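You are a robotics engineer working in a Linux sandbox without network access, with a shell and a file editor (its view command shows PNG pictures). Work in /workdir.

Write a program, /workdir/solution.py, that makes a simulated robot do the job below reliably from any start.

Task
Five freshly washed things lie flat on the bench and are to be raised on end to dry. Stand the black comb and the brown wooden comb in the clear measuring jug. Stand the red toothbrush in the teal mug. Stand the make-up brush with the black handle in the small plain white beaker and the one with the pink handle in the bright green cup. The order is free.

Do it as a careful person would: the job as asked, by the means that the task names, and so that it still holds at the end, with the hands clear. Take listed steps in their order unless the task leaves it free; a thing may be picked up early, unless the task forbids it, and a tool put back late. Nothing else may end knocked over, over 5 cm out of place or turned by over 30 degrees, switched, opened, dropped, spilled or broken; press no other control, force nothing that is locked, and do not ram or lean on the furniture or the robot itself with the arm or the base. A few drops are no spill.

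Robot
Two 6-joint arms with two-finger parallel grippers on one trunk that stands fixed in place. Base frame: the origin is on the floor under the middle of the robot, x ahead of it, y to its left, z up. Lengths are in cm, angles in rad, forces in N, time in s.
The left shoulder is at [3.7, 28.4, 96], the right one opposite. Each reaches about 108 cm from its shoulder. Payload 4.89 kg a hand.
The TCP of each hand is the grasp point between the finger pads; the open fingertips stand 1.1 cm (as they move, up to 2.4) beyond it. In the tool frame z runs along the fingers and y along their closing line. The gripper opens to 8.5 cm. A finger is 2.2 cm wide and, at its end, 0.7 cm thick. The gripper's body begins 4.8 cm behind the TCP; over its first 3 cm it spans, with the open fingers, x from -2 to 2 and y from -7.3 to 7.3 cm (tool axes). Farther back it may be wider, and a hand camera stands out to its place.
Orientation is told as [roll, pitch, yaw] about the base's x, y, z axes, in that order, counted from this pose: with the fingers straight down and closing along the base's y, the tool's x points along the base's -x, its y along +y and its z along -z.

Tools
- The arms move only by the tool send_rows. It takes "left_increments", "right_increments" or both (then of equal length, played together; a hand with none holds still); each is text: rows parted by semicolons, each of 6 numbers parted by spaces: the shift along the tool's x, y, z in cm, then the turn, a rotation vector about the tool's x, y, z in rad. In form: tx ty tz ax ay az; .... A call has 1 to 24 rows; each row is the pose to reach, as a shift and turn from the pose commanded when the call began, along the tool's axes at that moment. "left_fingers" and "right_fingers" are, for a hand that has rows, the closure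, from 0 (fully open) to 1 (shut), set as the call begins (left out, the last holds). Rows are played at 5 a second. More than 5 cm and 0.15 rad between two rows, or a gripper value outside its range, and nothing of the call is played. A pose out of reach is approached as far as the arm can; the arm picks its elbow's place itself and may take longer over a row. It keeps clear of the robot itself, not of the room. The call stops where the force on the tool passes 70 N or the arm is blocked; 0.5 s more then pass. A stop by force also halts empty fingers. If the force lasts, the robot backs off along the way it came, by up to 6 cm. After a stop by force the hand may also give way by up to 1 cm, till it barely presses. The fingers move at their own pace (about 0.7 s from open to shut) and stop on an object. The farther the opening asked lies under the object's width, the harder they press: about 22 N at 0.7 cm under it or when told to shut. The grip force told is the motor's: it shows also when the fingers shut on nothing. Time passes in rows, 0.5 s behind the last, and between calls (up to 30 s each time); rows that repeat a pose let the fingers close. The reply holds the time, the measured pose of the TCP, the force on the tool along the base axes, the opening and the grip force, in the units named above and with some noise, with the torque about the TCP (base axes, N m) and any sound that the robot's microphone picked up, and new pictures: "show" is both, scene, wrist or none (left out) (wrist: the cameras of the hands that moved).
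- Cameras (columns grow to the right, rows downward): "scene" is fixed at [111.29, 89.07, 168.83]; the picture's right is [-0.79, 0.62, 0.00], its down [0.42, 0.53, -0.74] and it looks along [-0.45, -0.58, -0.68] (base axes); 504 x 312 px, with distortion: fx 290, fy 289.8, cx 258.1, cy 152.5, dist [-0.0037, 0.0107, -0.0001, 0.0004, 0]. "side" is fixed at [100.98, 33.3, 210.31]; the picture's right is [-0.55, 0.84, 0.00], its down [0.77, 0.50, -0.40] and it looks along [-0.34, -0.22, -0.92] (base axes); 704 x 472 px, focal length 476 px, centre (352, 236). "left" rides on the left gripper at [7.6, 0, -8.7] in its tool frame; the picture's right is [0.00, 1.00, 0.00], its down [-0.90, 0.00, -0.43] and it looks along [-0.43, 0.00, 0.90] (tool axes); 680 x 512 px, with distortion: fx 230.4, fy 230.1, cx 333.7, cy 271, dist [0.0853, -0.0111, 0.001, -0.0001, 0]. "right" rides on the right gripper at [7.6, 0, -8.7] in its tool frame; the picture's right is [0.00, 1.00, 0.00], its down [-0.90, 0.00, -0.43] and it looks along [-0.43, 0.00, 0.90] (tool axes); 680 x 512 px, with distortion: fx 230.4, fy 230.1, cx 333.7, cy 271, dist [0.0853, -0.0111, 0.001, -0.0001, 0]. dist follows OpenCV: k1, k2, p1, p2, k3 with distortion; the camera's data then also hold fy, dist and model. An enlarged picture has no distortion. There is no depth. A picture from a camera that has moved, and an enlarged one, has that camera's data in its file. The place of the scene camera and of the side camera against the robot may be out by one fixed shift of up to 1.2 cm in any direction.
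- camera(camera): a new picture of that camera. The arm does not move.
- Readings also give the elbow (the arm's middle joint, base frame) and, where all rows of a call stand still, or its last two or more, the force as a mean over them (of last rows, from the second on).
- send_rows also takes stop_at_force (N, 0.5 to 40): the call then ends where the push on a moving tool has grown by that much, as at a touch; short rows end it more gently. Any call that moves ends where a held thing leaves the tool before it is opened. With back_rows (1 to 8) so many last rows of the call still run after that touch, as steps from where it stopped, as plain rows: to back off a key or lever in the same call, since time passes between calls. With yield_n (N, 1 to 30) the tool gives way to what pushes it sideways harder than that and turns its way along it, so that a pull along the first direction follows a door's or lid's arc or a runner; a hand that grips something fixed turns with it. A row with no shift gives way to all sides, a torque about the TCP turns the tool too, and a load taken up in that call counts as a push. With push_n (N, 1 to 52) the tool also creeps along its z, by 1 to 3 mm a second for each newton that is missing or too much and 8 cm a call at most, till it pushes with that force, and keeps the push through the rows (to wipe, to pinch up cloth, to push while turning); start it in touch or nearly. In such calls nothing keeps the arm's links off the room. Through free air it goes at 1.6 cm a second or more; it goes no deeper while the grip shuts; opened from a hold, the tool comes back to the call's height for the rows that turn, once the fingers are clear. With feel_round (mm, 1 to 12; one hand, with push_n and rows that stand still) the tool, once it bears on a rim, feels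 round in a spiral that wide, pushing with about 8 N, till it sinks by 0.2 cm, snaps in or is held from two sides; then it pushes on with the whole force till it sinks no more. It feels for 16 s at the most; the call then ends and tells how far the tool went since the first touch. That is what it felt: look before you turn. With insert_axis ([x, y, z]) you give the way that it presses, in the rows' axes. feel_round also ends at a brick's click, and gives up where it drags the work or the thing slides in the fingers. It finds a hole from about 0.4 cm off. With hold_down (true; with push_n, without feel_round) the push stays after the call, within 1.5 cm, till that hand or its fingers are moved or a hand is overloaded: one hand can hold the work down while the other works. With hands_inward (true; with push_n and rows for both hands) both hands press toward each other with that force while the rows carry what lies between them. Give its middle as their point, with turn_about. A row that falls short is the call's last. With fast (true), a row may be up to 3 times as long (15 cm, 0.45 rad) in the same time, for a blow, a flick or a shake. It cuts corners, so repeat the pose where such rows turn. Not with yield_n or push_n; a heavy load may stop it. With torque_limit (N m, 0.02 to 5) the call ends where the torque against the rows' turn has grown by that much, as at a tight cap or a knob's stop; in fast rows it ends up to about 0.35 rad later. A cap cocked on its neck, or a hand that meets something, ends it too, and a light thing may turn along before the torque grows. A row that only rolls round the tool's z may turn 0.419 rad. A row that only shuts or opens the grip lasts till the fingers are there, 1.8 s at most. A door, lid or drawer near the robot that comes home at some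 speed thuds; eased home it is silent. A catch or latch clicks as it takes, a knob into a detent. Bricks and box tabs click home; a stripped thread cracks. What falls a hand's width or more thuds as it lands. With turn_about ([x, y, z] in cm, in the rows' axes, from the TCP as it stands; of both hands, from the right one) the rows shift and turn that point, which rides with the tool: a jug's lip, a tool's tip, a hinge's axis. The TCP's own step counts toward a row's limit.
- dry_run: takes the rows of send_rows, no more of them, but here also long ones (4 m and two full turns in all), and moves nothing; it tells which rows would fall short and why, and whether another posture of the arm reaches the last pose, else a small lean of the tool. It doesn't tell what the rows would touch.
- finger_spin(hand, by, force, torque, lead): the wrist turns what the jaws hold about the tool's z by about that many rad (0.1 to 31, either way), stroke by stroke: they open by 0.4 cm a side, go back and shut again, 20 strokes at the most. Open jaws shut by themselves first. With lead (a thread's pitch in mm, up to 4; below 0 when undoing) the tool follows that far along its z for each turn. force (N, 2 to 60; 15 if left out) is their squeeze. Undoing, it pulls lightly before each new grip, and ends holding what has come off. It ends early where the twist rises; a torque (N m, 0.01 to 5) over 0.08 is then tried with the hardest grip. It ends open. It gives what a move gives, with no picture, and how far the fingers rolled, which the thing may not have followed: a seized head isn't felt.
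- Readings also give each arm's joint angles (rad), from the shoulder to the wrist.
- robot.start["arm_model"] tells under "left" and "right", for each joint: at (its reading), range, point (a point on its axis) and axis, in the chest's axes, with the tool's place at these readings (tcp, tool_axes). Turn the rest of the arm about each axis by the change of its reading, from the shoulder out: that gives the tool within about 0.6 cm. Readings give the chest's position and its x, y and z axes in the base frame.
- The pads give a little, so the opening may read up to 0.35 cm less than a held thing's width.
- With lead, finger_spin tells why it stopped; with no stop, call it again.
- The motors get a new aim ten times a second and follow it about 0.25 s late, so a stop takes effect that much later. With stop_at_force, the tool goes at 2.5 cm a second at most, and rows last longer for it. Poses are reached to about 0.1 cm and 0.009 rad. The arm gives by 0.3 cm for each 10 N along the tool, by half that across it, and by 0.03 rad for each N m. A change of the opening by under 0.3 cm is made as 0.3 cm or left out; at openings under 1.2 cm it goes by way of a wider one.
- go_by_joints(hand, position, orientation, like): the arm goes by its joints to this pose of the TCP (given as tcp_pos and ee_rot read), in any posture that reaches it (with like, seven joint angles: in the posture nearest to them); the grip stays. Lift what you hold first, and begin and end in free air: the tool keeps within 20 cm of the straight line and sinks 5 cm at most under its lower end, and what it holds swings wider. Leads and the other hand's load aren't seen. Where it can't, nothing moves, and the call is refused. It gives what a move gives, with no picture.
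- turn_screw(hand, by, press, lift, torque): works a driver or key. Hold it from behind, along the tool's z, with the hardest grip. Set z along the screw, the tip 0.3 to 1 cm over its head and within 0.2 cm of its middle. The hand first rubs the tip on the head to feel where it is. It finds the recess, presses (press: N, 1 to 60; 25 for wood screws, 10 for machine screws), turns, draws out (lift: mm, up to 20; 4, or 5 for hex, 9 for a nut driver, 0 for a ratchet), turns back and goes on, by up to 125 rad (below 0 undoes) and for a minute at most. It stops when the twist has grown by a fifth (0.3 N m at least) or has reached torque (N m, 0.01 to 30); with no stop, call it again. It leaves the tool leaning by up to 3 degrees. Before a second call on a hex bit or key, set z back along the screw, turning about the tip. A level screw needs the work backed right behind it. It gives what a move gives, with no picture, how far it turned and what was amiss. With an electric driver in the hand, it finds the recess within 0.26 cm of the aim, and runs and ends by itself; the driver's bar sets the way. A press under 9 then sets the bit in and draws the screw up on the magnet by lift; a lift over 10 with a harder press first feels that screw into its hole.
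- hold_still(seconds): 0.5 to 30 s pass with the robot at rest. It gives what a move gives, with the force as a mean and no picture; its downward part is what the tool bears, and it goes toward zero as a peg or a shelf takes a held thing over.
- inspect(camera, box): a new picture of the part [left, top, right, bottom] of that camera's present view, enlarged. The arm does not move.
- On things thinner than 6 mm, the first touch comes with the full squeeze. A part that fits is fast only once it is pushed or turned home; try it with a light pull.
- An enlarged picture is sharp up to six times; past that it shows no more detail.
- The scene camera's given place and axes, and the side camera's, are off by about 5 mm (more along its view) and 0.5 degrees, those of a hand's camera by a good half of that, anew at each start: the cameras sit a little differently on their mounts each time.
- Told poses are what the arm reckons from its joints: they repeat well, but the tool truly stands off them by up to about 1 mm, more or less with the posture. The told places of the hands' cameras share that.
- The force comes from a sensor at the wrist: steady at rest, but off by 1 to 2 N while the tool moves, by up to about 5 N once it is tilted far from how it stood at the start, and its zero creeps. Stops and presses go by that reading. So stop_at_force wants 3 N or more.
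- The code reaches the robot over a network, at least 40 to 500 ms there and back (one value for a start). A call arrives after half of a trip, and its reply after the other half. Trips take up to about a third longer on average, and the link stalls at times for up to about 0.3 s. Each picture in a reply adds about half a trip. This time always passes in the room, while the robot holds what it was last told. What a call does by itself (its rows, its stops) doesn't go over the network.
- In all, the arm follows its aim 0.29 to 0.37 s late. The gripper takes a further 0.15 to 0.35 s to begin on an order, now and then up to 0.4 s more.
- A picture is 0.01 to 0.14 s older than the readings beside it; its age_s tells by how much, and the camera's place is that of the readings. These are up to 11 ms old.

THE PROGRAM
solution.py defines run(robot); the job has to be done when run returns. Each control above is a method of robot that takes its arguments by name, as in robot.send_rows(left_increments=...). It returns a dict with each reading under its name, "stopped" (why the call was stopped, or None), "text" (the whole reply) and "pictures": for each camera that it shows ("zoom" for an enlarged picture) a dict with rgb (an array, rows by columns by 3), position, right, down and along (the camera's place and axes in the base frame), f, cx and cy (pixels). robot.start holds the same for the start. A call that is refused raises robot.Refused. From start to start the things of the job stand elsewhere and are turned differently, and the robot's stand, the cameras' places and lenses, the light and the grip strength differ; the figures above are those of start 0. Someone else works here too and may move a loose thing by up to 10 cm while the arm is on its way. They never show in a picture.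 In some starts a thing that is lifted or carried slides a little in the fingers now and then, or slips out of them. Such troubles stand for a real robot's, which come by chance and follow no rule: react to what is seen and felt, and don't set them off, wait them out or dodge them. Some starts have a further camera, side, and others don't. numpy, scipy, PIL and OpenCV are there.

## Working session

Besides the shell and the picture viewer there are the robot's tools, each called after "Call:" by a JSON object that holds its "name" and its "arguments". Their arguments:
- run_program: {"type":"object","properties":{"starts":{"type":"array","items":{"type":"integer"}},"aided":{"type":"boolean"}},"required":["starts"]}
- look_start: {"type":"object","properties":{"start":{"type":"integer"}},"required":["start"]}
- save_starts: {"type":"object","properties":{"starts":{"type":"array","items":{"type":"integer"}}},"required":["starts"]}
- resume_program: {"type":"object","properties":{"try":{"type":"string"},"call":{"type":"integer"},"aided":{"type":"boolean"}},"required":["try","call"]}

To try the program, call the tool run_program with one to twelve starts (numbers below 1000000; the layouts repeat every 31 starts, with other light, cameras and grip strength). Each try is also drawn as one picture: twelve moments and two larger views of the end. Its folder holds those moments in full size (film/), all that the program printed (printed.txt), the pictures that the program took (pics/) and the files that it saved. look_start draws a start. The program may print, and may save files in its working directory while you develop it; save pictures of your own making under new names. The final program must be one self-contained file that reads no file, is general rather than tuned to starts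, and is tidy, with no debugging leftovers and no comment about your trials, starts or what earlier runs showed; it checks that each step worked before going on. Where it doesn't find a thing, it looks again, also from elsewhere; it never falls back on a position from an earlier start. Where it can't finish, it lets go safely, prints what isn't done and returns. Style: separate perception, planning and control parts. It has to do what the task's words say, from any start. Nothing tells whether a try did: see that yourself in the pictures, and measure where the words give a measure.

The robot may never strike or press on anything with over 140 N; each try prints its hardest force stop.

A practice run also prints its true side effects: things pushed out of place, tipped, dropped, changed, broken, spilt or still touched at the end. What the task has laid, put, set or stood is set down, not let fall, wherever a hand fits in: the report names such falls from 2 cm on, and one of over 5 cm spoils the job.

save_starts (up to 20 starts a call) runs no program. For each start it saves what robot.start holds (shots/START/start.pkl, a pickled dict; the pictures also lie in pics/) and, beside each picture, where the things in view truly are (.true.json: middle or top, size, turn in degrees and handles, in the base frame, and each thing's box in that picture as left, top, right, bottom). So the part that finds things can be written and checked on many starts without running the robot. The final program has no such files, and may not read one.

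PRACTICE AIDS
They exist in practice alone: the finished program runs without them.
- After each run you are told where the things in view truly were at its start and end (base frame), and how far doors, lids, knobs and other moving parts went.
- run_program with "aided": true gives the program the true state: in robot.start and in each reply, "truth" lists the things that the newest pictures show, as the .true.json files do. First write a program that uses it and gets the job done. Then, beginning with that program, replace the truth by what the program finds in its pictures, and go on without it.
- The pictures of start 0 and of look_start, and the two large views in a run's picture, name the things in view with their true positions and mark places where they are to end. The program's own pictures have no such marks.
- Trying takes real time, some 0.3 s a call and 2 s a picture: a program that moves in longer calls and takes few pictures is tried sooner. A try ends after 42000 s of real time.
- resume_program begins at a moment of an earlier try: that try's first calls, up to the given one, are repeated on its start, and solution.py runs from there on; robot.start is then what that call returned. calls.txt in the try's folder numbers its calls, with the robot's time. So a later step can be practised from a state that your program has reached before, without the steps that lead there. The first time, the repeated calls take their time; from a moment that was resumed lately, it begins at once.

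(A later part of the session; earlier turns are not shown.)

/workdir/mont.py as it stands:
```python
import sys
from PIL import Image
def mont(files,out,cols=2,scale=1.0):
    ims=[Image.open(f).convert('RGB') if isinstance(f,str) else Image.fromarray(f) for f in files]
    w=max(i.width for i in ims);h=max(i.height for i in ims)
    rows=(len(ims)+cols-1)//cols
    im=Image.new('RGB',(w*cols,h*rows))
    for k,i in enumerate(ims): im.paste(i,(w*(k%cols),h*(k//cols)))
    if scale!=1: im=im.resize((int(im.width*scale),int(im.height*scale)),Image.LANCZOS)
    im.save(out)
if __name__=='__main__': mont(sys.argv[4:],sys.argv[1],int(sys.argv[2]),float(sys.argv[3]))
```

```bash
cd /workdir && cat src/p3_planning.py src/p4_control.py
```

```text
# ======================================================================================
# Planning
# ======================================================================================

ROLL_LIMIT = 2.9            # of the last joint, either way
TILT_LIMIT = np.radians(68)  # of the tool from straight down
FAR = 5.0                   # gaps beyond this do not matter
HOVER = 9.0                 # how far back along the fingers a grasp is begun
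JAW_PLAY = 1.7              # how much wider than a thing the jaws stand open
OVER_RIM = 2.5              # how high over the rim a foot waits before it goes in
DETOUR = 9.0                # the cost of laying a thing down elsewhere to take it anew
ROOMY, CRAMPED = 2.0, 9.0   # the crowding of a way that is well clear, and of one that is not taken
HOPELESS = 40.0             # a plan that costs more than this is not carried out


class Arm:
    """One arm with its elbow up; its measures come from the robot's own model."""

    def __init__(self, start, hand):
        model = start["arm_model"][hand]
        base, _, _, elbow, wrist, fork, flange, tcp = np.array([*model["point"], model["tcp"]])
        _, across, _, _, _, link, pointing = np.array(model["axis"])
        self.base = base + start["chest position"]
        self.upper = np.linalg.norm(np.cross(elbow - base, across))
        self.fore = np.linalg.norm(wrist - elbow)
        self.offset = (fork - base) @ across
        self.link = abs((flange - fork) @ link)
        self.hand = abs((tcp - fork) @ pointing)

    def wrist(self, positions, pointing):
        """The wrist's centre and the directions of the shoulder's axis and of the wrist's link."""
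        centre = positions - self.hand * pointing
        x, y, _ = np.moveaxis(centre - self.base, -1, 0)
        bearing = np.arctan2(y, x) - np.arcsin(self.offset / np.maximum(np.hypot(x, y), 20))
        across = heading(bearing + np.pi / 2)
        return centre, across, unit(np.cross(pointing, across))

    def span(self, positions, pointing):
        """The line from the shoulder to the forearm's end."""
        centre, across, link = self.wrist(positions, pointing)
        return centre - self.link * link - self.offset * across - self.base

    def slack(self, poses):
        """How much farther the arm could stretch."""
        return self.upper + self.fore - np.linalg.norm(self.span(poses[..., :3, 3], poses[..., :3, 2]), axis=-1)

    def roll(self, poses):
        link = self.wrist(poses[..., :3, 3], poses[..., :3, 2])[2]
        return np.arctan2((link * poses[..., :3, 1]).sum(-1), -(link * poses[..., :3, 0]).sum(-1))

    def poses(self, positions, pointing, roll):
        """Tool poses from the fingers' direction and the last joint's angle."""
        link = self.wrist(positions, pointing)[2]
        x = -(np.cos(roll)[..., None] * link + np.sin(roll)[..., None] * np.cross(pointing, link))
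        return frame(positions, np.stack([x, np.cross(pointing, x), pointing], -1))

    def within_reach(self, poses):
        """The poses, drawn level toward the shoulder where the arm would be stretched out."""
        span = self.span(poses[..., :3, 3], poses[..., :3, 2])
        most = np.sqrt(np.maximum((self.upper + self.fore - 0.7) ** 2 - span[..., 2:] ** 2, 0))
        level = span * [1, 1, 0]
        return shifted(poses, -unit(level) * np.maximum(np.linalg.norm(level, axis=-1, keepdims=True) - most, 0))

    def strain(self, poses):
        """A cost that rises steeply toward the ends of the arm's range."""
        tilt = np.arccos(np.clip(-poses[..., 2, 2], -1, 1))
        margins = [(self.slack(poses) - 0.5) / 1.0, (ROLL_LIMIT - abs(self.roll(poses))) / 0.08, (TILT_LIMIT - tilt) / 0.15]
        return sum(np.where(margin < 0, 1e3, 3 * np.exp(-abs(margin))) for margin in margins)

    def spheres(self, poses):
        """Spheres that fill the arm, from the shoulder to the wrist."""
        pointing = poses[..., :3, 2]
        centre, across, link = self.wrist(poses[..., :3, 3], pointing)
        span = self.span(poses[..., :3, 3], pointing)
        length = np.linalg.norm(span, axis=-1, keepdims=True)
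        along = np.minimum((length ** 2 + self.upper ** 2 - self.fore ** 2) / (2 * length), self.upper)
        elbow = self.base + unit(span) * along + np.cross(unit(span), across) * np.sqrt(self.upper ** 2 - along ** 2)
        end, fork = self.base + span, centre - self.link * link
        return np.concatenate([chain(self.base + self.offset * across, elbow + self.offset * across, 6.5, 6),
                               chain(elbow, end, 4.5, 9), chain(end - 0.15 * (fork - end), fork, 4.4, 4),
                               chain(fork - 2 * link, centre, 4.4, 4),
                               chain(centre - 2 * pointing, centre + 7 * pointing, 4.3, 3)], -2)


def body_spheres(arm, pose, opening):
    """Spheres that fill an arm and its hand."""
    return np.vstack([arm.spheres(pose), carried(pose, hand_spheres(opening))])


def wall_distance(vessel, points):
    """How far points lie from a vessel's wall."""
    kind = vessel.kind
    radius = np.linalg.norm(points[..., :2] - vessel.centre[:2], axis=-1) - kind.base + kind.wall / 2
    rise, flare = points[..., 2] - vessel.centre[2], kind.rim - kind.base
    share = np.clip((radius * flare + rise * kind.height) / (flare ** 2 + kind.height ** 2), 0, 1)
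    return np.hypot(radius - share * flare, rise - share * kind.height) - kind.wall / 2


class Obstacles:
    """Everything that a hand, its arm and its load have to keep clear of."""

    def __init__(self, scene, but=None, more=()):
        self.scene = scene
        self.groups = [vessel.fittings() for vessel in scene.vessels.values() if vessel.handles]
        self.groups += [thing.spheres() for thing in scene.things.values() if thing.kind is not but]
        self.groups += list(more)

    def gaps(self, spheres):
        """The least gap of each set of spheres (..., n, 4) to what has a known shape."""
        centres, radii = spheres[..., :3], spheres[..., 3]
        gaps = np.full(radii.shape, FAR)
        for vessel in self.scene.vessels.values():
            gaps = np.minimum(gaps, wall_distance(vessel, centres) - radii)
        for group in self.groups:
            low, high = (group[:, :3] - group[:, 3:]).min(0), (group[:, :3] + group[:, 3:]).max(0)
            near = np.maximum(low - centres, centres - high).max(-1) < gaps + radii
            gaps[near] = np.minimum(gaps[near], (cdist(centres[near], group[:, :3]) - group[:, 3]).min(1) - radii[near])
        return gaps.min(-1)

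    def crowding(self, spheres, grounded=False):
        """A cost of being near things. The clutter's shape is only roughly known, so it counts softly."""
        cost = 10 * np.exp(-self.gaps(spheres) / 0.6)
        cost += 6 * np.exp(-np.minimum((self.scene.clutter(spheres[..., :3]) - spheres[..., 3]).min(-1), FAR) / 0.8)
        if not grounded:
            cost += 10 * np.exp(-((spheres[..., 2] - spheres[..., 3]).min(-1) - self.scene.height) / 0.4)
        return cost

    def wariness(self, poses):
        """A cost of going again where a hand has bumped into something."""
        knuckles = backed(poses, 4)[..., :3, 3]
        return sum((15 * np.exp(-(np.linalg.norm(knuckles - backed(bump, 4)[:3, 3], axis=-1) / 2.5) ** 2)
                    for bump in self.scene.bumps), np.zeros(poses.shape[:-2]))

    def cost(self, arm, poses, opening, load=None, load_weight=1.0):
        """The crowding of each tool pose."""
        cost = self.crowding(carried(poses, pad_spheres(opening)), grounded=True)
        for spheres in (carried(poses, gripper_spheres(opening)), carried(poses, CAMERA_SPHERES), arm.spheres(poses)):
            cost += self.crowding(spheres)
        return cost if load is None else cost + load_weight * self.crowding(carried(poses, load.spheres()), grounded=True)


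def route(obstacles, arm, start, goal, opening, load=None):
    """A path of tool poses that goes up, across and down, as low as is well clear; and its crowding."""
    ends = np.array([start, goal])
    share = np.r_[np.zeros(8), np.linspace(0, 1, 40), np.ones(8)]
    lifted = np.r_[np.linspace(0, 1, 8, endpoint=False), np.ones(40), np.linspace(1, 0, 9)[1:]]
    blend = np.c_[1 - share, share]
    direct, pointing, roll = blend @ ends[:, :3, 3], unit(blend @ ends[:, :3, 2]), blend @ arm.roll(ends)
    options = []
    for extra in (None, 0, 4, 8, 13, 19, 26):
        rise = 0 if extra is None else lifted * (ends[:, 2, 3].max() + extra - direct[:, 2])
        path = arm.within_reach(arm.poses(direct + np.multiply.outer(rise, UP), pointing, roll))
        path[[0, -1]] = ends
        crowding = obstacles.cost(arm, path, opening, load)
        added = np.max(crowding - np.where(share < 0.5, crowding[0], crowding[-1]) * (1 - lifted))
        options.append((10 * added + 0.1 * np.max(rise) + crowding.mean(), added, path))
        if added < 0.1:
            break
    _, added, path = min(options, key=lambda option: option[0])
    return path, added


def backed(poses, distance):
    """The poses drawn back along the fingers."""
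    return shifted(poses, -distance * poses[..., :3, 2])


# ---- Where to put a thing ------------------------------------------------------------

@dataclass
class Goal:
    """A pose, or a stack of poses, to bring a thing to: down from entry above it, then across by press."""
    pose: np.ndarray
    press: np.ndarray
    cost: np.ndarray
    entry: float

    def __getitem__(self, index):
        return Goal(self.pose[index], self.press[index], self.cost[index], self.entry)

    def tool(self, load, height=None):
        """The tool's pose at the goal or, given a height, on the way down to it."""
        face = np.diag([1.0, -1, -1, 1]) if load.hold[2, 2] > 0 else np.eye(4)
        tool = self.pose @ face @ np.linalg.inv(load.hold)
        return tool if height is None else shifted(tool, height * UP - self.press)


def standing_goals(kind, vessel):
    """Ways to lean a thing on a vessel's rim, steeply enough for its foot not to skid."""
    shape = vessel.kind
    spins = [0] if kind.flat else [0, -0.4, 0.4, -0.8, 0.8]
    bearing, lean, spin, gap = combos(np.radians(np.arange(0, 360, 15)), np.radians([10, 13, 16, 19]), spins, [0.2, 0.9]).T
    out, depth = heading(bearing), shape.height - shape.floor
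    foot = shape.rim - shape.wall - 0.8 - depth * np.tan(lean)
    poses = leaning_poses(kind, vessel, np.c_[out[:, :2] * foot[:, None], bearing, spin, gap])
    cost = 3 * gap + (spin / 0.6) ** 2 + 15 * abs(lean - np.radians(11))
    return Goal(poses, out * (np.maximum(foot, 0.6) * (gap < 0.5))[:, None], cost, depth + OVER_RIM)


def lying_goals(obstacles, kind, place):
    """Ways to lay a thing flat near a place, with room round its head for a hand."""
    scene = obstacles.scene
    x, y, angle = combos(np.arange(-32, 33, 4), np.arange(-32, 33, 4), np.radians(np.arange(0, 360, 30))).T
    rows = np.c_[x + place[0], y + place[1], 0 * x + scene.height + kind.level + 0.1, angle, 0 * x + kind.slope]
    poses = lying_poses(kind, rows, 1)
    good = inset(scene.outline, transform(poses, np.array([[0, 0, 0], [kind.length, 0, 0]]))).min(1) > 4
    head = kind.grips[0]
    room = np.vstack([chain([0, 0, 0], [kind.length, 0, 0], 2.5, 8), chain([head + 4, -5, 9], [head + 4, 5, 9], 4, 3)])
    cost = obstacles.crowding(carried(poses[good], room), grounded=True) + 0.06 * np.hypot(x, y)[good]
    return Goal(poses[good], np.zeros((good.sum(), 3)), cost, 3.0)[np.argsort(cost)[:300]]


def plan_placing(obstacles, arm, load, goals):
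    """The best of the goals for a held thing, with its whole cost; or None."""
    def strain(goals):
        return np.max([arm.strain(goals.tool(load, height)) for height in (None, goals.entry)], 0) \
            + arm.strain(arm.within_reach(backed(goals.tool(load), HOVER)))

    def crowding_there(goals):
        down = np.array([goals.tool(load, height) for height in np.linspace(0, goals.entry, 7)])
        return obstacles.cost(arm, goals.tool(load), load.width + JAW_PLAY) + obstacles.wariness(down).max(0) / 2

    def crowding_on_the_way(goals):
        down = np.array([goals.tool(load, height) for height in np.linspace(0, goals.entry, 5)])
        away = np.array([backed(goals.tool(load), distance) for distance in (3, 6, HOVER)])
        return obstacles.cost(arm, down, load.width, load, 0.3).max(0) + obstacles.cost(arm, away, load.width + JAW_PLAY).max(0)

    for added, kept in ((strain, 300), (crowding_there, 40), (crowding_on_the_way, 1)):
        if not len(goals.cost):
            return None
        goals = replace(goals, cost=goals.cost + added(goals))
        goals = goals[np.argsort(goals.cost)[:min(kept, (goals.cost < HOPELESS).sum())]]
    return goals[0] if len(goals.cost) else None


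# ---- How to take a thing -------------------------------------------------------------

def grasp_styles(thing, for_standing):
    """Rows of (grip's place, lean over the head, roll about the thing, camera's turn), and a cost of each."""
    kind = thing.kind
    if abs(thing.pose[2, 0]) > 0.6:
        rolls = [0, 180] if kind.flat else np.arange(-180, 180, 30)
    else:
        rolls = [0] if kind.flat else [-18, -12, -6, 0, 6, 12, 18]
    if for_standing:
        grips, leans = kind.grips, [0, 12, 20, 28, 36, 44]
    else:
        grips = [x for x in np.arange(1.5, kind.length - 1.4, 1.5) if np.ptp(kind.width(x + np.array([-1.3, 0, 1.3]))) < 0.4]
        leans = [-45, -30, -15, 0, 15, 30, 45]
    rows = combos(grips, np.radians(leans), np.radians(rolls), [0, np.pi])
    grip, lean, roll, camera = rows.T
    cost = (roll / 0.17) ** 2 * (abs(thing.pose[2, 0]) <= 0.6)
    if for_standing:
        return rows, cost + ((lean - 0.48) / 0.3) ** 2 + 2.5 * (camera > 0)
    return rows, cost + (lean / 0.6) ** 2 + ((grip - kind.length / 2) / 5) ** 2


def grasp_poses(thing, styles, floor):
    """Tool poses that pinch a thing across its width, with the pads as far round it as the floor allows."""
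    kind, (grip, lean, roll, camera) = thing.kind, styles.T
    along = thing.pose[:3, 0]
    side = thing.pose[:3, 1] * (1 if thing.pose[2, 2] > 0 else -1) if kind.flat else unit(np.cross(UP, along))
    axes = np.stack([along, side, np.cross(along, side)], -1) @ turn(roll[:, None] * [1, 0, 0]) \
        @ turn(lean[:, None] * [0, 1, 0]) @ TOOL_DOWN @ turn(camera[:, None] * UP)
    width = kind.width(grip)
    overhang = abs(axes[:, 2, 0]) * PAD_HALF_WIDTH + abs(axes[:, 2, 1]) * ((width + JAW_PLAY) / 2 + PAD_THICKNESS)
    depth = np.minimum((thing.point(grip)[:, 2] - floor - overhang) / np.maximum(-axes[:, 2, 2], 0.1), 1.0)
    half = PAD_HALF_WIDTH / np.cos(lean)
    covered = np.clip((depth + 0.2) / np.maximum(abs(np.sin(lean)), 1e-3), -half, half)
    centres = thing.point(grip + np.sign(lean) * (covered - half) / 2) + np.outer(np.mean(kind.edges(grip), 0), thing.pose[:3, 1])
    return frame(centres - axes[:, :, 2] * (fingertip(width) - depth)[:, None], axes)


def lowest_pad(tool, opening):
    corners = combos([-PAD_HALF_WIDTH, PAD_HALF_WIDTH], np.array([-1, 1]) * (opening / 2 + PAD_THICKNESS), [fingertip(opening)])
    return transform(tool, corners)[:, 2].min()


def pinched(hand, thing, tool, grip):
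    """The load that a thing makes once the pads have centred it between them."""
    kind, hold = thing.kind, np.linalg.inv(tool) @ thing.pose
    along = unit(hold[:3, 0] * [1, 0, 1])
    across = np.array([0, np.sign(hold[1, 1] if kind.flat else -along[0]), 0])
    foot = (hold[:3, 3] + grip * hold[:3, 0]) * [1, 0, 1] - grip * along - np.mean(kind.edges(grip)) * across
    return Load(hand, kind, frame(foot, np.stack([along, across, np.cross(along, across)], -1)), float(kind.width(grip)))


@dataclass
class Plan:
    hand: str
    style: np.ndarray       # a row of grasp_styles
    for_standing: bool      # else the thing is only moved to a place with more room
    cost: float

    @property
    def grip(self):
        return self.style[0]

    def grasp(self, thing, floor):
        return grasp_poses(thing, self.style[None], floor)[0]


def plan_grasp(obstacles, arms, thing, goals, for_standing):
    """The hand and grasp that serve best both to take a thing and to bring it to a goal, or None."""
    floor = obstacles.scene.height
    styles, liking = grasp_styles(thing, for_standing)
    tools, widths = grasp_poses(thing, styles, floor), thing.kind.width(styles[:, 0])
    stages = np.array([backed(tools, distance) for distance in (0, 3, 6, HOVER)])
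    liking += obstacles.wariness(stages).max(0)
    plans = []
    for hand, arm in arms.items():
        cost = liking + arm.strain(stages[:2]).max(0) + 1e3 * (abs(arm.roll(stages[-1])) > ROLL_LIMIT)
        for width in np.unique(widths[cost < HOPELESS]):
            these = (widths == width) & (cost < HOPELESS)
            cost[these] += obstacles.cost(arm, arm.within_reach(stages[:, these]), width + JAW_PLAY).max(0)
        plans += [Plan(hand, styles[i], for_standing, cost[i]) for i in np.flatnonzero(cost < HOPELESS)]
    best = None
    for plan in sorted(plans, key=lambda plan: plan.cost)[:24]:
        if best and plan.cost + goals.cost.min() + 1 > best.cost:
            break
        load = pinched(plan.hand, thing, plan.grasp(thing, floor), plan.grip)
        goal = plan_placing(obstacles, arms[plan.hand], load, goals)
        if goal and plan.cost + goal.cost < (best.cost if best else HOPELESS):
            best = replace(plan, cost=plan.cost + goal.cost)
    return best


def plan_move(scene, arms, kind, detours):
    """The best way to go on with a thing: straight to its vessel, or first to a place with more room."""
    thing, obstacles = scene.things[kind], Obstacles(scene, kind)
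    direct = plan_grasp(obstacles, arms, thing, standing_goals(kind, scene.vessels[kind.vessel]), True)
    margin = DETOUR * (1 + detours)
    if direct and direct.cost < margin + 3:
        return direct
    detour = plan_grasp(obstacles, arms, thing, lying_goals(obstacles, kind, thing.middle), False)
    return detour if not direct or (detour and detour.cost + margin < direct.cost) else direct


# ---- Where to feel and look from -----------------------------------------------------

def plan_probe(obstacles, arm, opening):
    """A tool pose whose pads rest on a bare and roomy part of the bench."""
    scene = obstacles.scene
    places = level_grid(3.0, scene.height + fingertip(opening)).reshape(-1, 3)
    poses = frame(places[inset(scene.outline, places) > 5], TOOL_DOWN)
    poses = poses[arm.slack(poses) > 3]
    aside = abs(poses[:, 1, 3] - arm.base[1])
    return poses[np.argmin(obstacles.cost(arm, poses, opening) + arm.strain(poses) + 0.002 * aside)]


def plan_looks(obstacles, arm, target, screens, eyes=(), facing=UP * 0):
    """A few roomy tool poses, each after its cost, whose camera sees a point past the screening spheres.

    They keep away from eyes that have looked already, and look along the line of facing if they can.
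    """
    bearing, pitch, distance, roll = combos(np.radians(np.arange(0, 360, 20)), np.radians([38, 52, 66, 80]),
                                            [28, 35, 43], [-1.5, 0, 1.5]).T
    sight = heading(bearing) * np.cos(pitch)[:, None] - UP * np.sin(pitch)[:, None]
    eye = target - distance[:, None] * sight
    poses = arm.poses(eye - CAMERA_PLACE[2] * sight, sight, roll)
    poses = shifted(poses, eye - transform(poses, CAMERA_PLACE[None])[:, 0])
    cost = arm.strain(poses) + ((pitch - 0.95) / 0.4) ** 2 + (distance - 28) / 8 + 0.2 * abs(roll)
    cost += 6 * (np.linalg.norm(facing) - abs(sight @ facing)) + np.maximum(abs(eye[:, 1] - arm.base[1]) - 55, 0) / 4
    for used in eyes:
        cost += 12 * np.exp(-(np.linalg.norm(eye - used, axis=1) / 16) ** 2)
    good = np.argsort(cost)[:200]
    poses, cost = poses[good], cost[good]
    for spheres in (carried(poses, hand_spheres(JAW_MAX)), arm.spheres(poses)):
        cost += obstacles.crowding(spheres + [0, 0, 0, 2.5])
    if len(screens):
        lines = chain(eye[good], target - 7 * sight[good], 0, 12)[..., :3]
        gaps = (cdist(lines.reshape(-1, 3), screens[:, :3]) - screens[:, 3]).reshape(len(good), -1).min(1)
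        cost += 6 * ramp(gaps, 5, 0)
    return [(cost[i], poses[i]) for i in peaks(eye[good], -cost, 5, 8.0) if cost[i] < HOPELESS]

# ======================================================================================
# Control
# ======================================================================================

MOST_ROWS = 24
SETTLING_ROWS = 2
TURN_PER_CM = 0.03          # a turn of this many rad takes as long as a shift of 1 cm
FREE, LADEN, CAREFUL, CREEP = 3.4, 2.2, 0.5, 0.08   # paces, in cm per row
BUMP, TOUCH = 7.0, 4.0      # forces that end a careful move and a feeling move


class Setback(Exception):
    """A step did not work out."""


class Blocked(Setback):
    """A hand did not get where it was to go."""


def paced(path, pace):
    """A path's poses, one for each row of the given pace, with a gentle start and end."""
    turns = Rotation.from_matrix(path[:, :3, :3])
    steps = np.maximum(np.linalg.norm(np.diff(path[:, :3, 3], axis=0), axis=1),
                       (turns[:-1].inv() * turns[1:]).magnitude() / TURN_PER_CM)
    marks = np.r_[0, np.cumsum(steps + 1e-6)]
    weights = np.r_[0.5, np.ones(int(marks[-1] / pace)), 0.5]
    at = np.minimum(marks[-1] * np.cumsum(weights) / weights.sum(), marks[-1])
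    positions = np.stack([np.interp(at, marks, path[:, axis, 3]) for axis in range(3)], -1)
    return frame(positions, Slerp(marks, turns)(at).as_matrix())


class Hands:
    """Plays paths of tool poses on the robot and keeps its newest reading."""

    def __init__(self, robot):
        self.robot, self.reading = robot, robot.start

    def pose(self, hand):
        return tool_pose(self.reading, hand)

    def opening(self, hand):
        return float(np.clip(self.reading[hand + "_grip_width"], 0, JAW_MAX))

    def pictures(self, hands):
        self.play({hand: self.pose(hand)[None] for hand in hands}, show="wrist")
        return self.reading

    def play(self, poses, **options):
        for hand, path in poses.items():
            local = np.linalg.inv(self.pose(hand)) @ path
            rows = np.c_[local[:, :3, 3], Rotation.from_matrix(local[:, :3, :3]).as_rotvec()]
            options[hand + "_increments"] = "; ".join(" ".join(f"{value:.4f}" for value in row) for row in rows)
        try:
            self.reading = self.robot.send_rows(**options)
        except self.robot.Refused as refusal:
            raise Blocked(f"a move was refused: {refusal}") from refusal

    def follow(self, paths, pace, **options):
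        """Move hands through their poses, together; tell whether they got through without a stop."""
        paths = {hand: paced(np.array([self.pose(hand), *path]), pace) for hand, path in paths.items()}
        count = max(map(len, paths.values()))
        for rows in np.array_split(np.arange(count), -(-count // (MOST_ROWS - SETTLING_ROWS))):
            rows = np.r_[rows, [rows[-1]] * SETTLING_ROWS]
            self.play({hand: path[np.minimum(rows, len(path) - 1)] for hand, path in paths.items()}, **options)
            if self.reading["stopped"] or any(self.distance(hand, path[min(rows[-1], len(path) - 1)]) > 1.5
                                              for hand, path in paths.items()):
                return False
        return True

    def distance(self, hand, pose):
        return float(np.linalg.norm(self.pose(hand)[:3, 3] - pose[:3, 3]))

    def move(self, hand, pose, pace, **options):
        return self.follow({hand: [pose]}, pace, **options)

    def set_jaws(self, hand, opening):
        if abs(self.opening(hand) - opening) > 0.25:
            self.play({hand: np.array([self.pose(hand)] * 5)}, **{hand + "_fingers": 1 - opening / JAW_MAX})
```

```bash
cd /workdir && cat src/p5_job.py
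```

```text
# ======================================================================================
# The job
# ======================================================================================

def look_pose(x, y, z, tilt=0.0, yaw=0.0):
    return frame([x, y, z], turn([0, -tilt, 0]) @ turn(yaw * UP) @ TOOL_DOWN)


SURVEY = (
    {"left": look_pose(68, 10, 120), "right": look_pose(68, -62, 120)},
    {"left": look_pose(68, 36, 120), "right": look_pose(68, -36, 120)},
    {"left": look_pose(68, 62, 120), "right": look_pose(68, -10, 120)},
    {"left": look_pose(89, 52, 116, 0.35, -1.57), "right": look_pose(86, -11, 116, 0.4, 1.57)},
    {"left": look_pose(87, 15, 116, 0.4, -1.57), "right": look_pose(89, -48, 116, 0.35, 1.57)},
)
PARKED = {"left": look_pose(55, 58, 122), "right": look_pose(55, -58, 122)}
ALOFT = 112.0               # from this height on a hand is over all that stands in the job
MOST_TRIES = 6              # for each thing
MOST_LOOKS = 4              # for each approach


def other(hand):
    return HANDS[1 - HANDS.index(hand)]


class Job:
    def __init__(self, robot):
        self.hands = Hands(robot)
        self.arms = {hand: Arm(robot.start, hand) for hand in HANDS}
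        self.mounts = {}        # of the cameras
        self.scene = None
        self.load = None
        self.felt = False       # whether a hand has felt for the bench's height
        self.places = {}        # over which each thing was last known to be
        self.strayed = set()    # vessels that were noticed away from their places

    # ---- Getting about ----

    def body(self, hand):
        return body_spheres(self.arms[hand], self.hands.pose(hand), self.hands.opening(hand))

    def load_of(self, hand):
        return self.load if self.load and self.load.hand == hand else None

    def bulk(self, hand, pose):
        """Spheres that fill an arm, its hand and its load at a pose."""
        body, load = body_spheres(self.arms[hand], pose, self.hands.opening(hand)), self.load_of(hand)
        return np.vstack([body, carried(pose, load.spheres())]) if load else body

    def obstacles(self, hand, others=()):
        """What a hand has to keep clear of; the other hand counts where it is and at the given poses."""
        poses = [self.hands.pose(other(hand)), *others]
        return Obstacles(self.scene, None, [self.bulk(other(hand), pose) + [0, 0, 0, 3.0] for pose in poses])

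    def way(self, hand, goal):
        """A hand's path to a goal, and its crowding."""
        hands = self.hands
        return route(self.obstacles(hand), self.arms[hand], hands.pose(hand), goal, hands.opening(hand), self.load_of(hand))

    def travel(self, hand, goal, limit=CRAMPED):
        if self.hands.distance(hand, goal) < 0.3 and np.allclose(self.hands.pose(hand)[:3, :3], goal[:3, :3], atol=0.02):
            return
        path, crowding = self.way(hand, goal)
        if crowding > 2: print('  crowded way', hand, round(crowding, 1), limit)  #DEV
        if crowding > limit:
            raise Blocked(f"the {hand} hand has no clear way")
        arrived = self.hands.follow({hand: path}, LADEN if self.load_of(hand) else FREE)
        self.check_grip()
        if not arrived:
            print('  held up', hand, self.hands.reading['stopped'], [l[:150] for l in self.hands.reading['text'].split('\n') if 'short' in l])  #DEV
            raise Blocked(f"the {hand} hand was held up on its way")

    def go_looking(self, options):
        """Bring a hand to the cheapest of the (cost, pose, hand) options that it has a roomy way to; give that hand."""
        for _, pose, hand in sorted(options, key=lambda option: option[0]):
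            with suppress(Blocked):
                self.hands.set_jaws(hand, JAW_MAX)
                self.travel(hand, pose, ROOMY)
                return hand
        return None

    def feel(self, hand, poses, pace=CAREFUL, force=BUMP):
        """Move with a light touch; tell whether the hand got through."""
        arrived = self.hands.follow({hand: poses}, pace, stop_at_force=force)
        self.check_grip()
        if not arrived and force >= BUMP:
            print('  bump', hand, self.hands.pose(hand)[:3, 3].round(1), round(self.hands.distance(hand, poses[-1]), 1))  #DEV
            self.scene.bumps.append(self.hands.pose(hand))
        return arrived

    def check_grip(self):
        load = self.load
        if load:
            self.places[load.kind] = Thing(load.kind, self.hands.pose(load.hand) @ load.hold).middle
            if self.hands.opening(load.hand) < min(0.5 * load.width, 0.25):
                self.load = None
                note('slip', hand=load.hand, kind=load.kind)  #DEV
                raise Setback("it slipped out of the fingers")

    def withdraw(self, hand):
        """Draw an empty hand back along its fingers."""
        pose = self.hands.pose(hand)
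        self.hands.move(hand, self.arms[hand].within_reach(backed(pose, 2.5)), CAREFUL)
        self.hands.move(hand, self.arms[hand].within_reach(backed(pose, HOVER)), LADEN)

    def park(self):
        """Bring both hands straight up and then aside."""
        for hand in sorted(HANDS, key=lambda hand: self.hands.distance(hand, PARKED[hand])):
            pose = self.hands.pose(hand)
            with suppress(Blocked):
                self.travel(hand, self.arms[hand].within_reach(shifted(pose, max(ALOFT - pose[2, 3], 0) * UP)))
            self.travel(hand, PARKED[hand])
            self.hands.set_jaws(hand, JAW_MAX)

    # ---- Looking ----

    def look(self, *hands):
        reading = self.hands.pictures(hands)
        note('look', hands=hands, scene=self.scene, load=self.load)  #DEV
        self.check_grip()
        views = [View(reading, hand, self.mounts[hand]) for hand in hands]
        for view, hand in zip(views, hands):
            view.mask(self.body(other(hand)), 0.2)
        return views

    def look_around(self, place, hands=HANDS, count=3):
        """Near views of a place from several sides, taken by whichever of the given hands gets there best."""
        views = []
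        for _ in range(count):
            eyes = [view.eye for view in views]
            hand = self.go_looking([(*look, hand) for hand in hands for look in plan_looks(
                self.obstacles(hand), self.arms[hand], place, self.body(other(hand)), eyes)])
            views += self.look(hand) if hand else []
        return views

    def sweep(self):
        """Views of the whole bench from above."""
        readings = [] if self.mounts else [self.hands.reading]
        for poses in SURVEY:
            self.hands.follow({hand: [pose] for hand, pose in poses.items()}, FREE)
            readings.append(self.hands.pictures(HANDS))
            note('sweep')  #DEV
        self.hands.follow({hand: [pose] for hand, pose in PARKED.items()}, FREE)
        self.mounts = self.mounts or {hand: camera_mount(readings, hand) for hand in HANDS}
        return [View(reading, hand, self.mounts[hand]) for reading in readings[-len(SURVEY):] for hand in HANDS]

    def survey(self):
        """Find all vessels and things anew; what does not show clearly is looked for from nearer."""
        if self.scene:
            self.park()
        views = self.sweep()
        if not self.scene:
            height = bench_height(views)
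            self.scene = Scene(height, bench_outline(views, height))
        scene = self.scene
        scene.take_in(views)
        scene.map_clutter(views)
        print('survey', round(scene.height, 2), [round(v.score, 2) for v in scene.vessels.values()], [(k.name[:7], round(t.score, 2), int(scene.stands(k))) for k, t in scene.things.items()])  #DEV
        for kind in THINGS:
            thing = scene.things.get(kind)
            if kind in self.places and not scene.stands(kind) and not (thing and thing.score > PLAINLY_SEEN):
                place = (thing.middle if thing else self.places[kind]) * [1, 1, 0] + scene.height * UP
                scene.seek_fallen(self.look_around(place + 3 * UP) or views, kind, place)
                print('  fallen', kind.name, kind in scene.things and (scene.things[kind].score, scene.things[kind].middle.round(1), scene.things[kind].pose[:3, 0].round(2)))  #DEV
                self.park()
        if scene.missing():
            for place in scene.spread():
                views += self.look_around(place, count=2)
                self.park()
            scene.take_in(views, scene.missing())
        self.places.update({kind: thing.middle for kind, thing in scene.things.items()})

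    def feel_bench(self, hand="right", opening=3.0):
        """Correct the height of the bench by a light touch on a bare part of it."""
        hands, scene, self.felt = self.hands, self.scene, True
        pose = plan_probe(self.obstacles(hand), self.arms[hand], opening)
        hands.set_jaws(hand, opening)
        self.travel(hand, shifted(pose, 3 * UP))
        self.feel(hand, [shifted(pose, UP)])
        # A first stop may be a false one, so the touch is made twice.
        if not any([self.feel(hand, [shifted(pose, -1.5 * UP)], CREEP, TOUCH) for _ in range(2)]):
            print('  probe', pose[:2, 3], round(lowest_pad(hands.pose(hand), hands.opening(hand)) + PAD_GIVE, 2))  #DEV
            scene.raise_by(lowest_pad(hands.pose(hand), hands.opening(hand)) + PAD_GIVE - scene.height)
        self.withdraw(hand)

    def mind_vessels(self, views):
        """Break off a step if the views plainly show that a vessel has been moved."""
        for kind, vessel in self.scene.vessels.items():
            found = kind not in self.strayed and best_of([vessel_near(views, vessel)], VESSEL_PLAINLY_SEEN)
            if found and found.offset(vessel) > 2.5:
                self.strayed.add(kind)
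                self.scene.vessels[kind] = replace(found, handles=vessel.handles)
                raise Setback(f"the {kind.name} has been moved")

    def sight(self, hand, thing):
        """Where a thing is now, as a hand's camera shows it."""
        scene, views = self.scene, self.look(hand)
        self.mind_vessels(views)
        seen = scene.seek_near(views, thing)
        if not seen:
            raise Setback("it is no longer where it was")
        self.places[thing.kind] = seen.middle
        if seen.offset(thing) > 0.8 or seen.score < 0.7: print('  sight', round(seen.score, 2), round(seen.offset(thing), 1))  #DEV
        return seen

    # ---- Taking ----

    def approach(self, kind, detours):
        """Bring a hand's open pads round a thing, following it if it is moved; give the plan."""
        hands, scene = self.hands, self.scene
        for attempt in range(MOST_LOOKS):
            thing, plan = scene.things[kind], plan_move(scene, self.arms, kind, detours)
            if not plan:
                raise Setback("no hand can get at it")
            if plan.cost > 12 or not plan.for_standing: print('  plan', kind.name, plan.hand, plan.style.round(2), plan.for_standing, round(plan.cost))  #DEV
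            hand = plan.hand
            self.travel(other(hand), PARKED[other(hand)])
            hands.set_jaws(hand, kind.width(plan.grip) + JAW_PLAY)
            self.travel(hand, self.arms[hand].within_reach(backed(plan.grasp(thing, scene.height), HOVER)))
            seen = self.sight(hand, thing)
            if seen.offset(thing) > 1.5:
                continue
            grasp = plan.grasp(seen, scene.height)
            hands.move(hand, backed(grasp, 4), LADEN)
            try:
                if self.feel(hand, [shifted(grasp, UP)]) and self.sight(hand, seen).offset(seen) < 1.2 \
                        and self.touch_down(plan, kind, 0.3 + 0.2 * attempt):
                    return plan
            except Setback:
                self.withdraw(hand)
                raise
            self.withdraw(hand)
        raise Setback("the hand did not get round it")

    def touch_down(self, plan, kind, allowance):
        """Lower the pads until they rest beside a thing; tell whether they got deep enough round it."""
        hands, scene, hand = self.hands, self.scene, plan.hand
        grasp = plan.grasp(scene.things[kind], scene.height)
        on_bench = lowest_pad(grasp, hands.opening(hand)) < scene.height + 0.4
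        hands.move(hand, shifted(grasp, 0.5 * UP), CAREFUL)
        for _ in range(2):
            self.feel(hand, [shifted(grasp, -0.7 * on_bench * UP)], CREEP, TOUCH)
            rise = lowest_pad(hands.pose(hand), hands.opening(hand)) + PAD_GIVE - scene.height  #DEV
            self.log += f" t{rise:+.2f}"  #DEV
            if hands.pose(hand)[2, 3] < grasp[2, 3] + allowance:
                if on_bench:
                    hands.move(hand, shifted(hands.pose(hand), 0.14 * UP), CREEP)
                return True
        scene.bumps.append(hands.pose(hand))
        return False

    def take(self, kind, detours):
        """Pinch a thing and lift it clear; give the plan."""
        hands, scene = self.hands, self.scene
        plan = self.approach(kind, detours)
        hand = plan.hand
        hands.set_jaws(hand, 0)
        thing, pose = scene.things[kind], hands.pose(hand)
        load = pinched(hand, thing, pose, plan.grip)
        if not max(0.25, load.width - 0.7) < hands.opening(hand) < load.width + 0.7:
            print('  width', hands.opening(hand))  #DEV
            hands.set_jaws(hand, load.width + JAW_PLAY)
            self.withdraw(hand)
            raise Setback("the fingers missed it")
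        self.load = load
        del scene.things[kind]
        self.feel(hand, [shifted(pose, 1.5 * UP)])
        for vessel in scene.vessels.values():
            if np.linalg.norm((thing.point(np.array([0, kind.length])) - vessel.centre), axis=1).min() < vessel.kind.base:
                self.feel(hand, [shifted(pose, (vessel.kind.height + OVER_RIM) * UP)])
        self.travel(hand, self.arms[hand].within_reach(shifted(hands.pose(hand), 3 * UP)))
        return plan

    # ---- Putting ----

    def post_watcher(self, goal):
        """Bring the idle hand's camera to where it sees the held thing go to its goal."""
        hand, watcher = self.load.hand, other(self.load.hand)
        over, there = goal.tool(self.load, goal.entry), goal.tool(self.load)
        poses = [*self.way(hand, over)[0][::3], over, there, backed(there, HOVER)]
        screens = np.vstack([body_spheres(self.arms[hand], pose, self.load.width) for pose in poses[-3:]])
        target = goal.pose[:3, 3] + (goal.entry - 1) * UP
        looks = plan_looks(self.obstacles(watcher, poses), self.arms[watcher], target, screens, facing=over[:3, 1])
        if not looks or looks[0][0] > 10: print('  watcher', looks and round(looks[0][0], 1))  #DEV
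        self.go_looking([(*look, watcher) for look in looks])

    def hold_is_steady(self, views):
        """Tell whether the held thing still sits in the fingers as was thought; if not, note how it does."""
        load, tool = self.load, self.hands.pose(self.load.hand)
        seen = best_of([refit_held(views, load, tool, self.scene.vessels.values())], HELD_SEEN)
        self.log += f" h{seen.score if seen else 0:.2f} {seen.offset(Thing(load.kind, tool @ load.hold)) if seen else 0:.1f}"  #DEV
        if not seen or seen.offset(Thing(load.kind, tool @ load.hold)) < 1.0:
            return True
        self.load = replace(load, hold=np.linalg.inv(tool) @ seen.pose)
        return False

    def vessel_is_there(self, views, trusted):
        """Tell whether the held thing's vessel still stands where it did; if it does not show, whether it is trusted to."""
        load = self.load
        vessel = self.scene.vessels[load.kind.vessel]
        for view in views:
            view.mask(carried(self.hands.pose(load.hand), load.spheres()), 0.3)
        found = vessel_near(views, vessel)
        self.log += f" v{found.score if found else 0:.2f} {found.offset(vessel) if found else 0:.1f}"  #DEV
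        return found.offset(vessel) < 1.2 if found else trusted

    def refind_vessel(self):
        kind = self.load.kind.vessel
        vessel = self.scene.vessels[kind]
        views = self.look_around(vessel.centre + vessel.kind.height / 2 * UP, [other(self.load.hand)])
        self.scene.seek_vessel(views, kind)
        if kind not in self.scene.vessels:
            self.scene.vessels[kind] = vessel
            raise Setback(f"the {kind.name} is no longer where it was")
        print('  vessel moved', (self.scene.vessels[kind].centre - vessel.centre).round(1), self.scene.vessels[kind].score)  #DEV

    def lower(self, goal, views, trusted):
        """Lower the held thing to its goal while its vessel stays in place; tell whether it got there."""
        hand, tool = self.load.hand, partial(goal.tool, self.load)
        if not (self.vessel_is_there(views, trusted) and self.feel(hand, [tool(goal.entry - OVER_RIM - 2)])):
            return False
        if not self.vessel_is_there(self.look(*HANDS), trusted):
            return False
        if not self.feel(hand, [tool(0.8)]):
            return self.hands.distance(hand, tool(0.8)) < 1.2
        self.feel(hand, [shifted(tool(), 0.5 * UP)])
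        self.feel(hand, [tool()], CREEP, TOUCH)
        return True

    def insert(self):
        """Bring the held thing over its vessel and down to the floor, watching both."""
        hand, kind, refound = self.load.hand, self.load.kind, False
        for _ in range(MOST_LOOKS):
            goals = standing_goals(kind, self.scene.vessels[kind.vessel])
            goal = plan_placing(Obstacles(self.scene), self.arms[hand], self.load, goals)
            if not goal:
                raise Setback("it cannot be stood up as it is held")
            self.post_watcher(goal)
            over = goal.tool(self.load, goal.entry)
            try:
                self.travel(hand, over, ROOMY)
            except Blocked:
                self.travel(other(hand), PARKED[other(hand)])
                self.travel(hand, over)
                self.post_watcher(goal)
            views = self.look(*HANDS)
            if self.hold_is_steady(views):
                if self.lower(goal, views, refound):
                    return
                self.feel(hand, [over])
                self.refind_vessel()
                refound = True
        raise Setback("it did not go in")

    def let_go(self):
        load, self.load = self.load, None
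        self.scene.things[load.kind] = Thing(load.kind, self.hands.pose(load.hand) @ load.hold)
        self.hands.set_jaws(load.hand, load.width + JAW_PLAY)
        self.withdraw(load.hand)

    def lay_down(self):
        """Put the held thing flat on a free part of the bench."""
        load, hand = self.load, self.load.hand
        self.travel(other(hand), PARKED[other(hand)])
        obstacles = self.obstacles(hand)
        goal = plan_placing(obstacles, self.arms[hand], load, lying_goals(obstacles, load.kind, self.places[load.kind]))
        if not goal:
            raise Setback("there is no room to lay it down")
        self.travel(hand, goal.tool(load, goal.entry))
        if self.feel(hand, [goal.tool(load, 0.8)]):
            self.feel(hand, [goal.tool(load, -0.2)], CREEP, TOUCH)
        self.let_go()
        self.scene.things[load.kind].score = 1.0

    def stand(self, kind):
        """Stand one thing in its vessel, and see that it stands."""
        scene, detours = self.scene, 0
        self.log = kind.name[:7]  #DEV
        while not self.take(kind, detours).for_standing:
            self.lay_down()
            detours += 1
            if detours > 2:
                raise Setback("it cannot be taken near its head")
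        self.insert()
        self.let_go()
        standing = scene.in_its_vessel(self.look(*HANDS), kind)
        print(self.log, 'st %.2f' % (standing.score if standing else 0))  #DEV
        if not scene.note_thing(kind, [standing], STANDING_SEEN):
            raise Setback("it does not show in its vessel")

    def free_hands(self):
        """Get rid of a load gently: on a free place if that can be done, else on whatever is under it."""
        if self.load:
            try:
                self.lay_down()
            except Setback:
                if self.load:
                    pose = self.hands.pose(self.load.hand)
                    self.hands.move(self.load.hand, shifted(pose, (self.scene.height - pose[2, 3]) * UP), CAREFUL, stop_at_force=TOUCH)
                    self.let_go()

    def work(self):
        """Stand up what can be stood up, until a survey finds nothing more to do."""
        tries, surveyed = dict.fromkeys(THINGS, 0), False
        for _ in range(3 * MOST_TRIES * len(THINGS)):
            try:
                if not surveyed:
                    self.free_hands()
                    self.survey()
                    surveyed, fresh = True, True
                if not self.felt:
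                    self.feel_bench()
                waiting = [kind for kind in THINGS if kind in self.scene.things and kind.vessel in self.scene.vessels
                           and not self.scene.stands(kind) and tries[kind] < MOST_TRIES]
                if not waiting:
                    if fresh:
                        return
                    surveyed = False
                    continue
                kind, fresh = min(waiting, key=lambda kind: tries[kind] // 2), False
                tries[kind] += 1
                self.stand(kind)
            except Setback as setback:
                print(getattr(self, 'log', ''))  #DEV
                print(f"Setback: {setback}. Looking at the bench again.")
                surveyed = False

    def finish(self):
        """Leave the hands empty and clear; give the things that were not seen standing."""
        if not self.scene:
            return THINGS
        for step in (self.free_hands, self.park):
            try:
                step()
            except Setback as setback:
                print(f"The hands may not be clear: {setback}.")
        return [kind for kind in THINGS if not self.scene.stands(kind)]


def run(robot):
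    job = Job(robot)
    job.work()
    undone = job.finish()
    for kind in undone:
        print(f"Not done: the {kind.name} is not seen standing in the {kind.vessel.name}.")
    if not undone:
        print("All five things are seen standing in their vessels.")
```

```bash
cd /workdir && cat runs/018_start97/printed.txt | head -60; cat t22.py; cat lg.py; cat devlog.py
```

```text
survey 86.25 [0.65, 0.74, 0.66, 0.52] [('black m', 0.68, 0), ('pink ma', 0.74, 0), ('red too', 0.82, 0), ('black c', 0.75, 0), ('brown c', 0.79, 0)]
  probe [ 78. -41.] 86.05
  plan black make-up brush left [ 4.5  -0.26  0.1   3.14] False 4
black m t+0.89 t+1.03 t-0.10
Setback: it slipped out of the fingers. Looking at the bench again.
survey 86.05 [0.66, 0.76, 0.64, 0.53] [('pink ma', 0.76, 0), ('red too', 0.85, 0), ('black c', 0.7, 0), ('brown c', 0.79, 0)]
  fallen black make-up brush (0.5316431747430272, array([ 81.8, -12. ,  91.2]), array([ 0.97,  0.24, -0.05]))
  plan black make-up brush right [10.5  0.   0.   0. ] False 4
black m
Setback: it is no longer where it was. Looking at the bench again.
survey 86.05 [0.66, 0.76, 0.63, 0.55] [('pink ma', 0.75, 0), ('red too', 0.85, 0), ('black c', 0.67, 0), ('brown c', 0.79, 0)]
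  fallen black make-up brush False
pink ma t-0.03 h0.87 0.6 v0.78 0.1 v0.77 0.1 st 0.62
red too t-0.01 h0.90 0.3 v0.74 0.3 v0.75 0.3 st 0.44
black c t-0.05
Setback: it slipped out of the fingers. Looking at the bench again.
survey 86.05 [0.58, 0.67, 0.62, 0.55] [('pink ma', 0.34, 1), ('red too', 0.69, 1), ('black c', 0.7, 0), ('brown c', 0.8, 0)]
  fallen black make-up brush (0.7067632608658645, array([98.1,  2.7, 97. ]), array([-0.48,  0.73,  0.49]))
black c t-0.05 h0.00 0.0 v0.43 0.0 v0.37 0.1 st 0.62
  sight 0.89 9.6
brown c t-0.04 h0.83 1.4 h0.85 0.7 v0.29 0.1 v0.34 0.1 st 0.44
black m
Setback: no hand can get at it. Looking at the bench again.
survey 86.05 [0.59, 0.66, 0.63, 0.46] [('pink ma', 0.36, 1), ('red too', 0.67, 1), ('black c', 0.46, 1), ('brown c', 0.67, 1)]
  fallen black make-up brush (0.32982629716358014, array([76.3, -9.6, 94. ]), array([-0.1 ,  0.06,  0.99]))
All five things are seen standing in their vessels.
exec(open('/workdir/lg.py').read())
# calls of one hand in a range: pose, pad height, width, force, truth of a kind
log=pickle.load(open(sys.argv[1]+'/log2.pkl','rb')); h=sys.argv[2]; k=[k for k in THINGS if k.name.startswith(sys.argv[3])][0]
for i in range(int(sys.argv[4]),int(sys.argv[5])):
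    r=log[i]; T=tool_pose(r,h); x=true_thing(r,k,T[:3,3]); w=r[h+'_grip_width']
    print(i,round(r['time']),np.round(T[:3,3],1),np.round(r[h+'_ee_rot'],2),'pad %.2f'%lowest_pad(T,min(w,8.5)),'w',w,'F',r[h+'_ft_force'],(r['stopped'] or '')[:30] or '',{a:b for a,b in r['call'][1].items() if a!='show'} or '',(x['centre'],x['yaw'],x['tilt']) if x and r['pictures'] else '',[t for t,n in r.get('notes',[])] or '')
import pickle,glob,cv2,numpy as np,sys,time
from mont import mont
for f in('p0_base','p1_models','p2_perception','p3_planning'): exec(open(f'/workdir/src/{f}.py').read())
KN={k.name:k for k in THINGS+VESSELS}
def logof(d):
    log=pickle.load(open(d+'/log2.pkl','rb'))
    for r in log:
        for p in r['pictures'].values(): p['rgb']=cv2.imdecode(p['rgb'],cv2.IMREAD_COLOR)
    return log
def notes(log,*tags): return [(r,t,n) for r in log for t,n in r.get('notes',[]) if not tags or t in tags]
def mounts(log):
    return {h:camera_mount([r for r in log if h in r['pictures'] and r[h+'_grip_width']>8.4][:6],h) for h in HANDS}
def thing_of(d): return Thing(**{**d,'kind':KN[d['kind']]})
def vessel_of(d):
    d=dict(d)
    if 'handle' in d: h=d.pop('handle'); d['handles']=(h,) if 'jug' in d['kind'] else ()
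    return Vessel(**{**d,'kind':KN[d['kind']]})
def tves(x): return Vessel(TV[x['name']],np.r_[x['top'][:2],86.0],(np.radians(x['yaw']),) if 'jug' in x['name'] else ())
def true_thing(r,kind,near=None):
    nm={'comb':'comb','brush':'make-up brush','toothbrush':'toothbrush'}[kind.name.split()[-1]]
    c=[x for x in r.get('truth',[]) if x['name']==nm and 'size' in x and abs(x['size'][0]-kind.length)<1.5]
    if near is not None: c.sort(key=lambda x:np.linalg.norm(x['centre']-near))
    return c[0] if c else None
def load_of(d): return Load(**{**d,'kind':KN[d['kind']]})
def tpose(x,kind):
    yaw=np.radians(x['yaw'])+(np.pi if kind.flat else 0); t=np.radians(x.get('tilt',0))
    return x['centre'],yaw,t
def draw(img,view,th,col,s=1,off=(0,0)):
    x=np.linspace(0,th.kind.length,30); lo,hi=th.kind.edges(x)
    rows=np.c_[np.r_[x,x[::-1]],np.r_[np.ones(30),-np.ones(30)],np.zeros(60),np.zeros(60)]
    P=pattern_points(th.kind,rows,th.pose[None],view.eye)[0]; u,v=view.pixels(P)
    cv2.polylines(img,[np.round(np.c_[(u+.5-off[0])*s-.5,(v+.5-off[1])*s-.5]).astype(np.int32)],True,col,1,cv2.LINE_AA)
def crop(r,h,view,pt,half=90,s=3,masked=True):
    rgb=r['pictures'][h]['rgb'].copy()
    if masked: rgb[view.open<128]=(rgb[view.open<128]*0.7+[0,0,70]).astype(np.uint8)
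    u,v=view.pixels(pt[None]); u=int(np.clip(u[0],half,680-half)); v=int(np.clip(v[0],half,512-half))
    return cv2.resize(rgb[v-half:v+half,u-half:u+half],None,fx=s,fy=s,interpolation=cv2.INTER_CUBIC),(u-half,v-half)
def views_of(r,m,arms,hands=HANDS):
    vs=[View(r,h,m[h]) for h in hands]
    for v,h in zip(vs,hands):
        o=HANDS[1-HANDS.index(h)]; v.mask(body_spheres(arms[o],tool_pose(r,o),r[o+'_grip_width']),0.2)
    return vs
def true_axis(x,kind):
    yaw=np.radians(x['yaw'])+(np.pi if kind.flat else 0); t=np.radians(x.get('tilt',0))
    return heading(yaw)*np.cos(t)+UP*np.sin(t)
def foot_err(th,x):
    if not x: return -1
    a=true_axis(x,th.kind); b=a*[-1,-1,1]
    return min(np.linalg.norm(th.point(0)-(np.array(x['centre'])-q*th.kind.length/2)) for q in ((a,b) if th.kind.flat else (a,)))
def sheet(ims,cols=4,out='v.png'):
    rows=[np.hstack(ims[j:j+cols]+[ims[0]*0]*(cols-len(ims[j:j+cols]))) for j in range(0,len(ims),cols)]
    cv2.imwrite(out,np.vstack(rows)[...,::-1])
TV={'bench jug':JUG,'rinse beaker':BEAKER,'tooth mug':MUG,'soda cup':CUP}
def first_survey(d):
    """views of the first sweep, true vessels"""
    if glob.glob(d+'/log2.pkl'): log=logof(d)
    else: log=pickle.load(open(d+'/log.pkl','rb'))
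    m=mounts(log); sw=[i for i,r in enumerate(log) if len(r['pictures'])==2 and i][:5]
    if 'truth' not in log[0]:
        lay=int(d.split('start')[1])%31; tr=[x for f in glob.glob(f'/workdir/shots/{lay}/pics/*.true.json') for x in (lambda j:j if isinstance(j,list) else j.get('things',[]))(__import__('json').load(open(f)))]
    else: tr=[x for r in log[:sw[-1]+1] for x in r['truth']]
    ves={TV[x['name']]:tves(x) for x in tr if 'top' in x and x['name'] in TV}
    return [View(log[j],h,m[h]) for j in sw for h in HANDS],ves,[(log[j],h) for j in sw for h in HANDS]
def scene_of(d):
    s=Scene(d['height'],d['outline'],{KN[k]:vessel_of(v) for k,v in d['vessels'].items()},{KN[k]:thing_of(v) for k,v in d['things'].items()}); s.room=np.full((2,2,2),9.); return s
# appended to the development build: records the replies, and strips the truth from what the program sees
import pickle as _pickle
_LOG=[]
def _plain(v):
    if isinstance(v,(ThingKind,VesselKind)): return v.name
    if isinstance(v,(Thing,Vessel,Scene,Load)): return {k:_plain(x) for k,x in v.__dict__.items() if k!='room'}
    if isinstance(v,dict): return {_plain(k):_plain(x) for k,x in v.items()}
    return v
def note(tag,**kw): _LOG[-1].setdefault('notes',[]).append((tag,_plain(kw)))
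class _Spy:
    def __init__(s,r): s.r=r; s.start=r.start; s.Refused=r.Refused; _LOG.append(dict(r.start))
    def __getattr__(s,n):
        def f(**kw):
            out=getattr(s.r,n)(**kw); rec=dict(out); rec['call']=(n,{k:v for k,v in kw.items() if 'increments' not in k}); _LOG.append(rec); return out
        return f
_run=run
def run(robot):
    try: _run(_Spy(robot))
    finally:
        import cv2
        for r in _LOG:
            r['pictures']={k:{**p,'rgb':cv2.imencode('.png',p['rgb'])[1]} for k,p in (r.get('pictures') or {}).items() if k in('left','right','zoom')}
        _pickle.dump(_LOG,open('log2.pkl','wb'))
```

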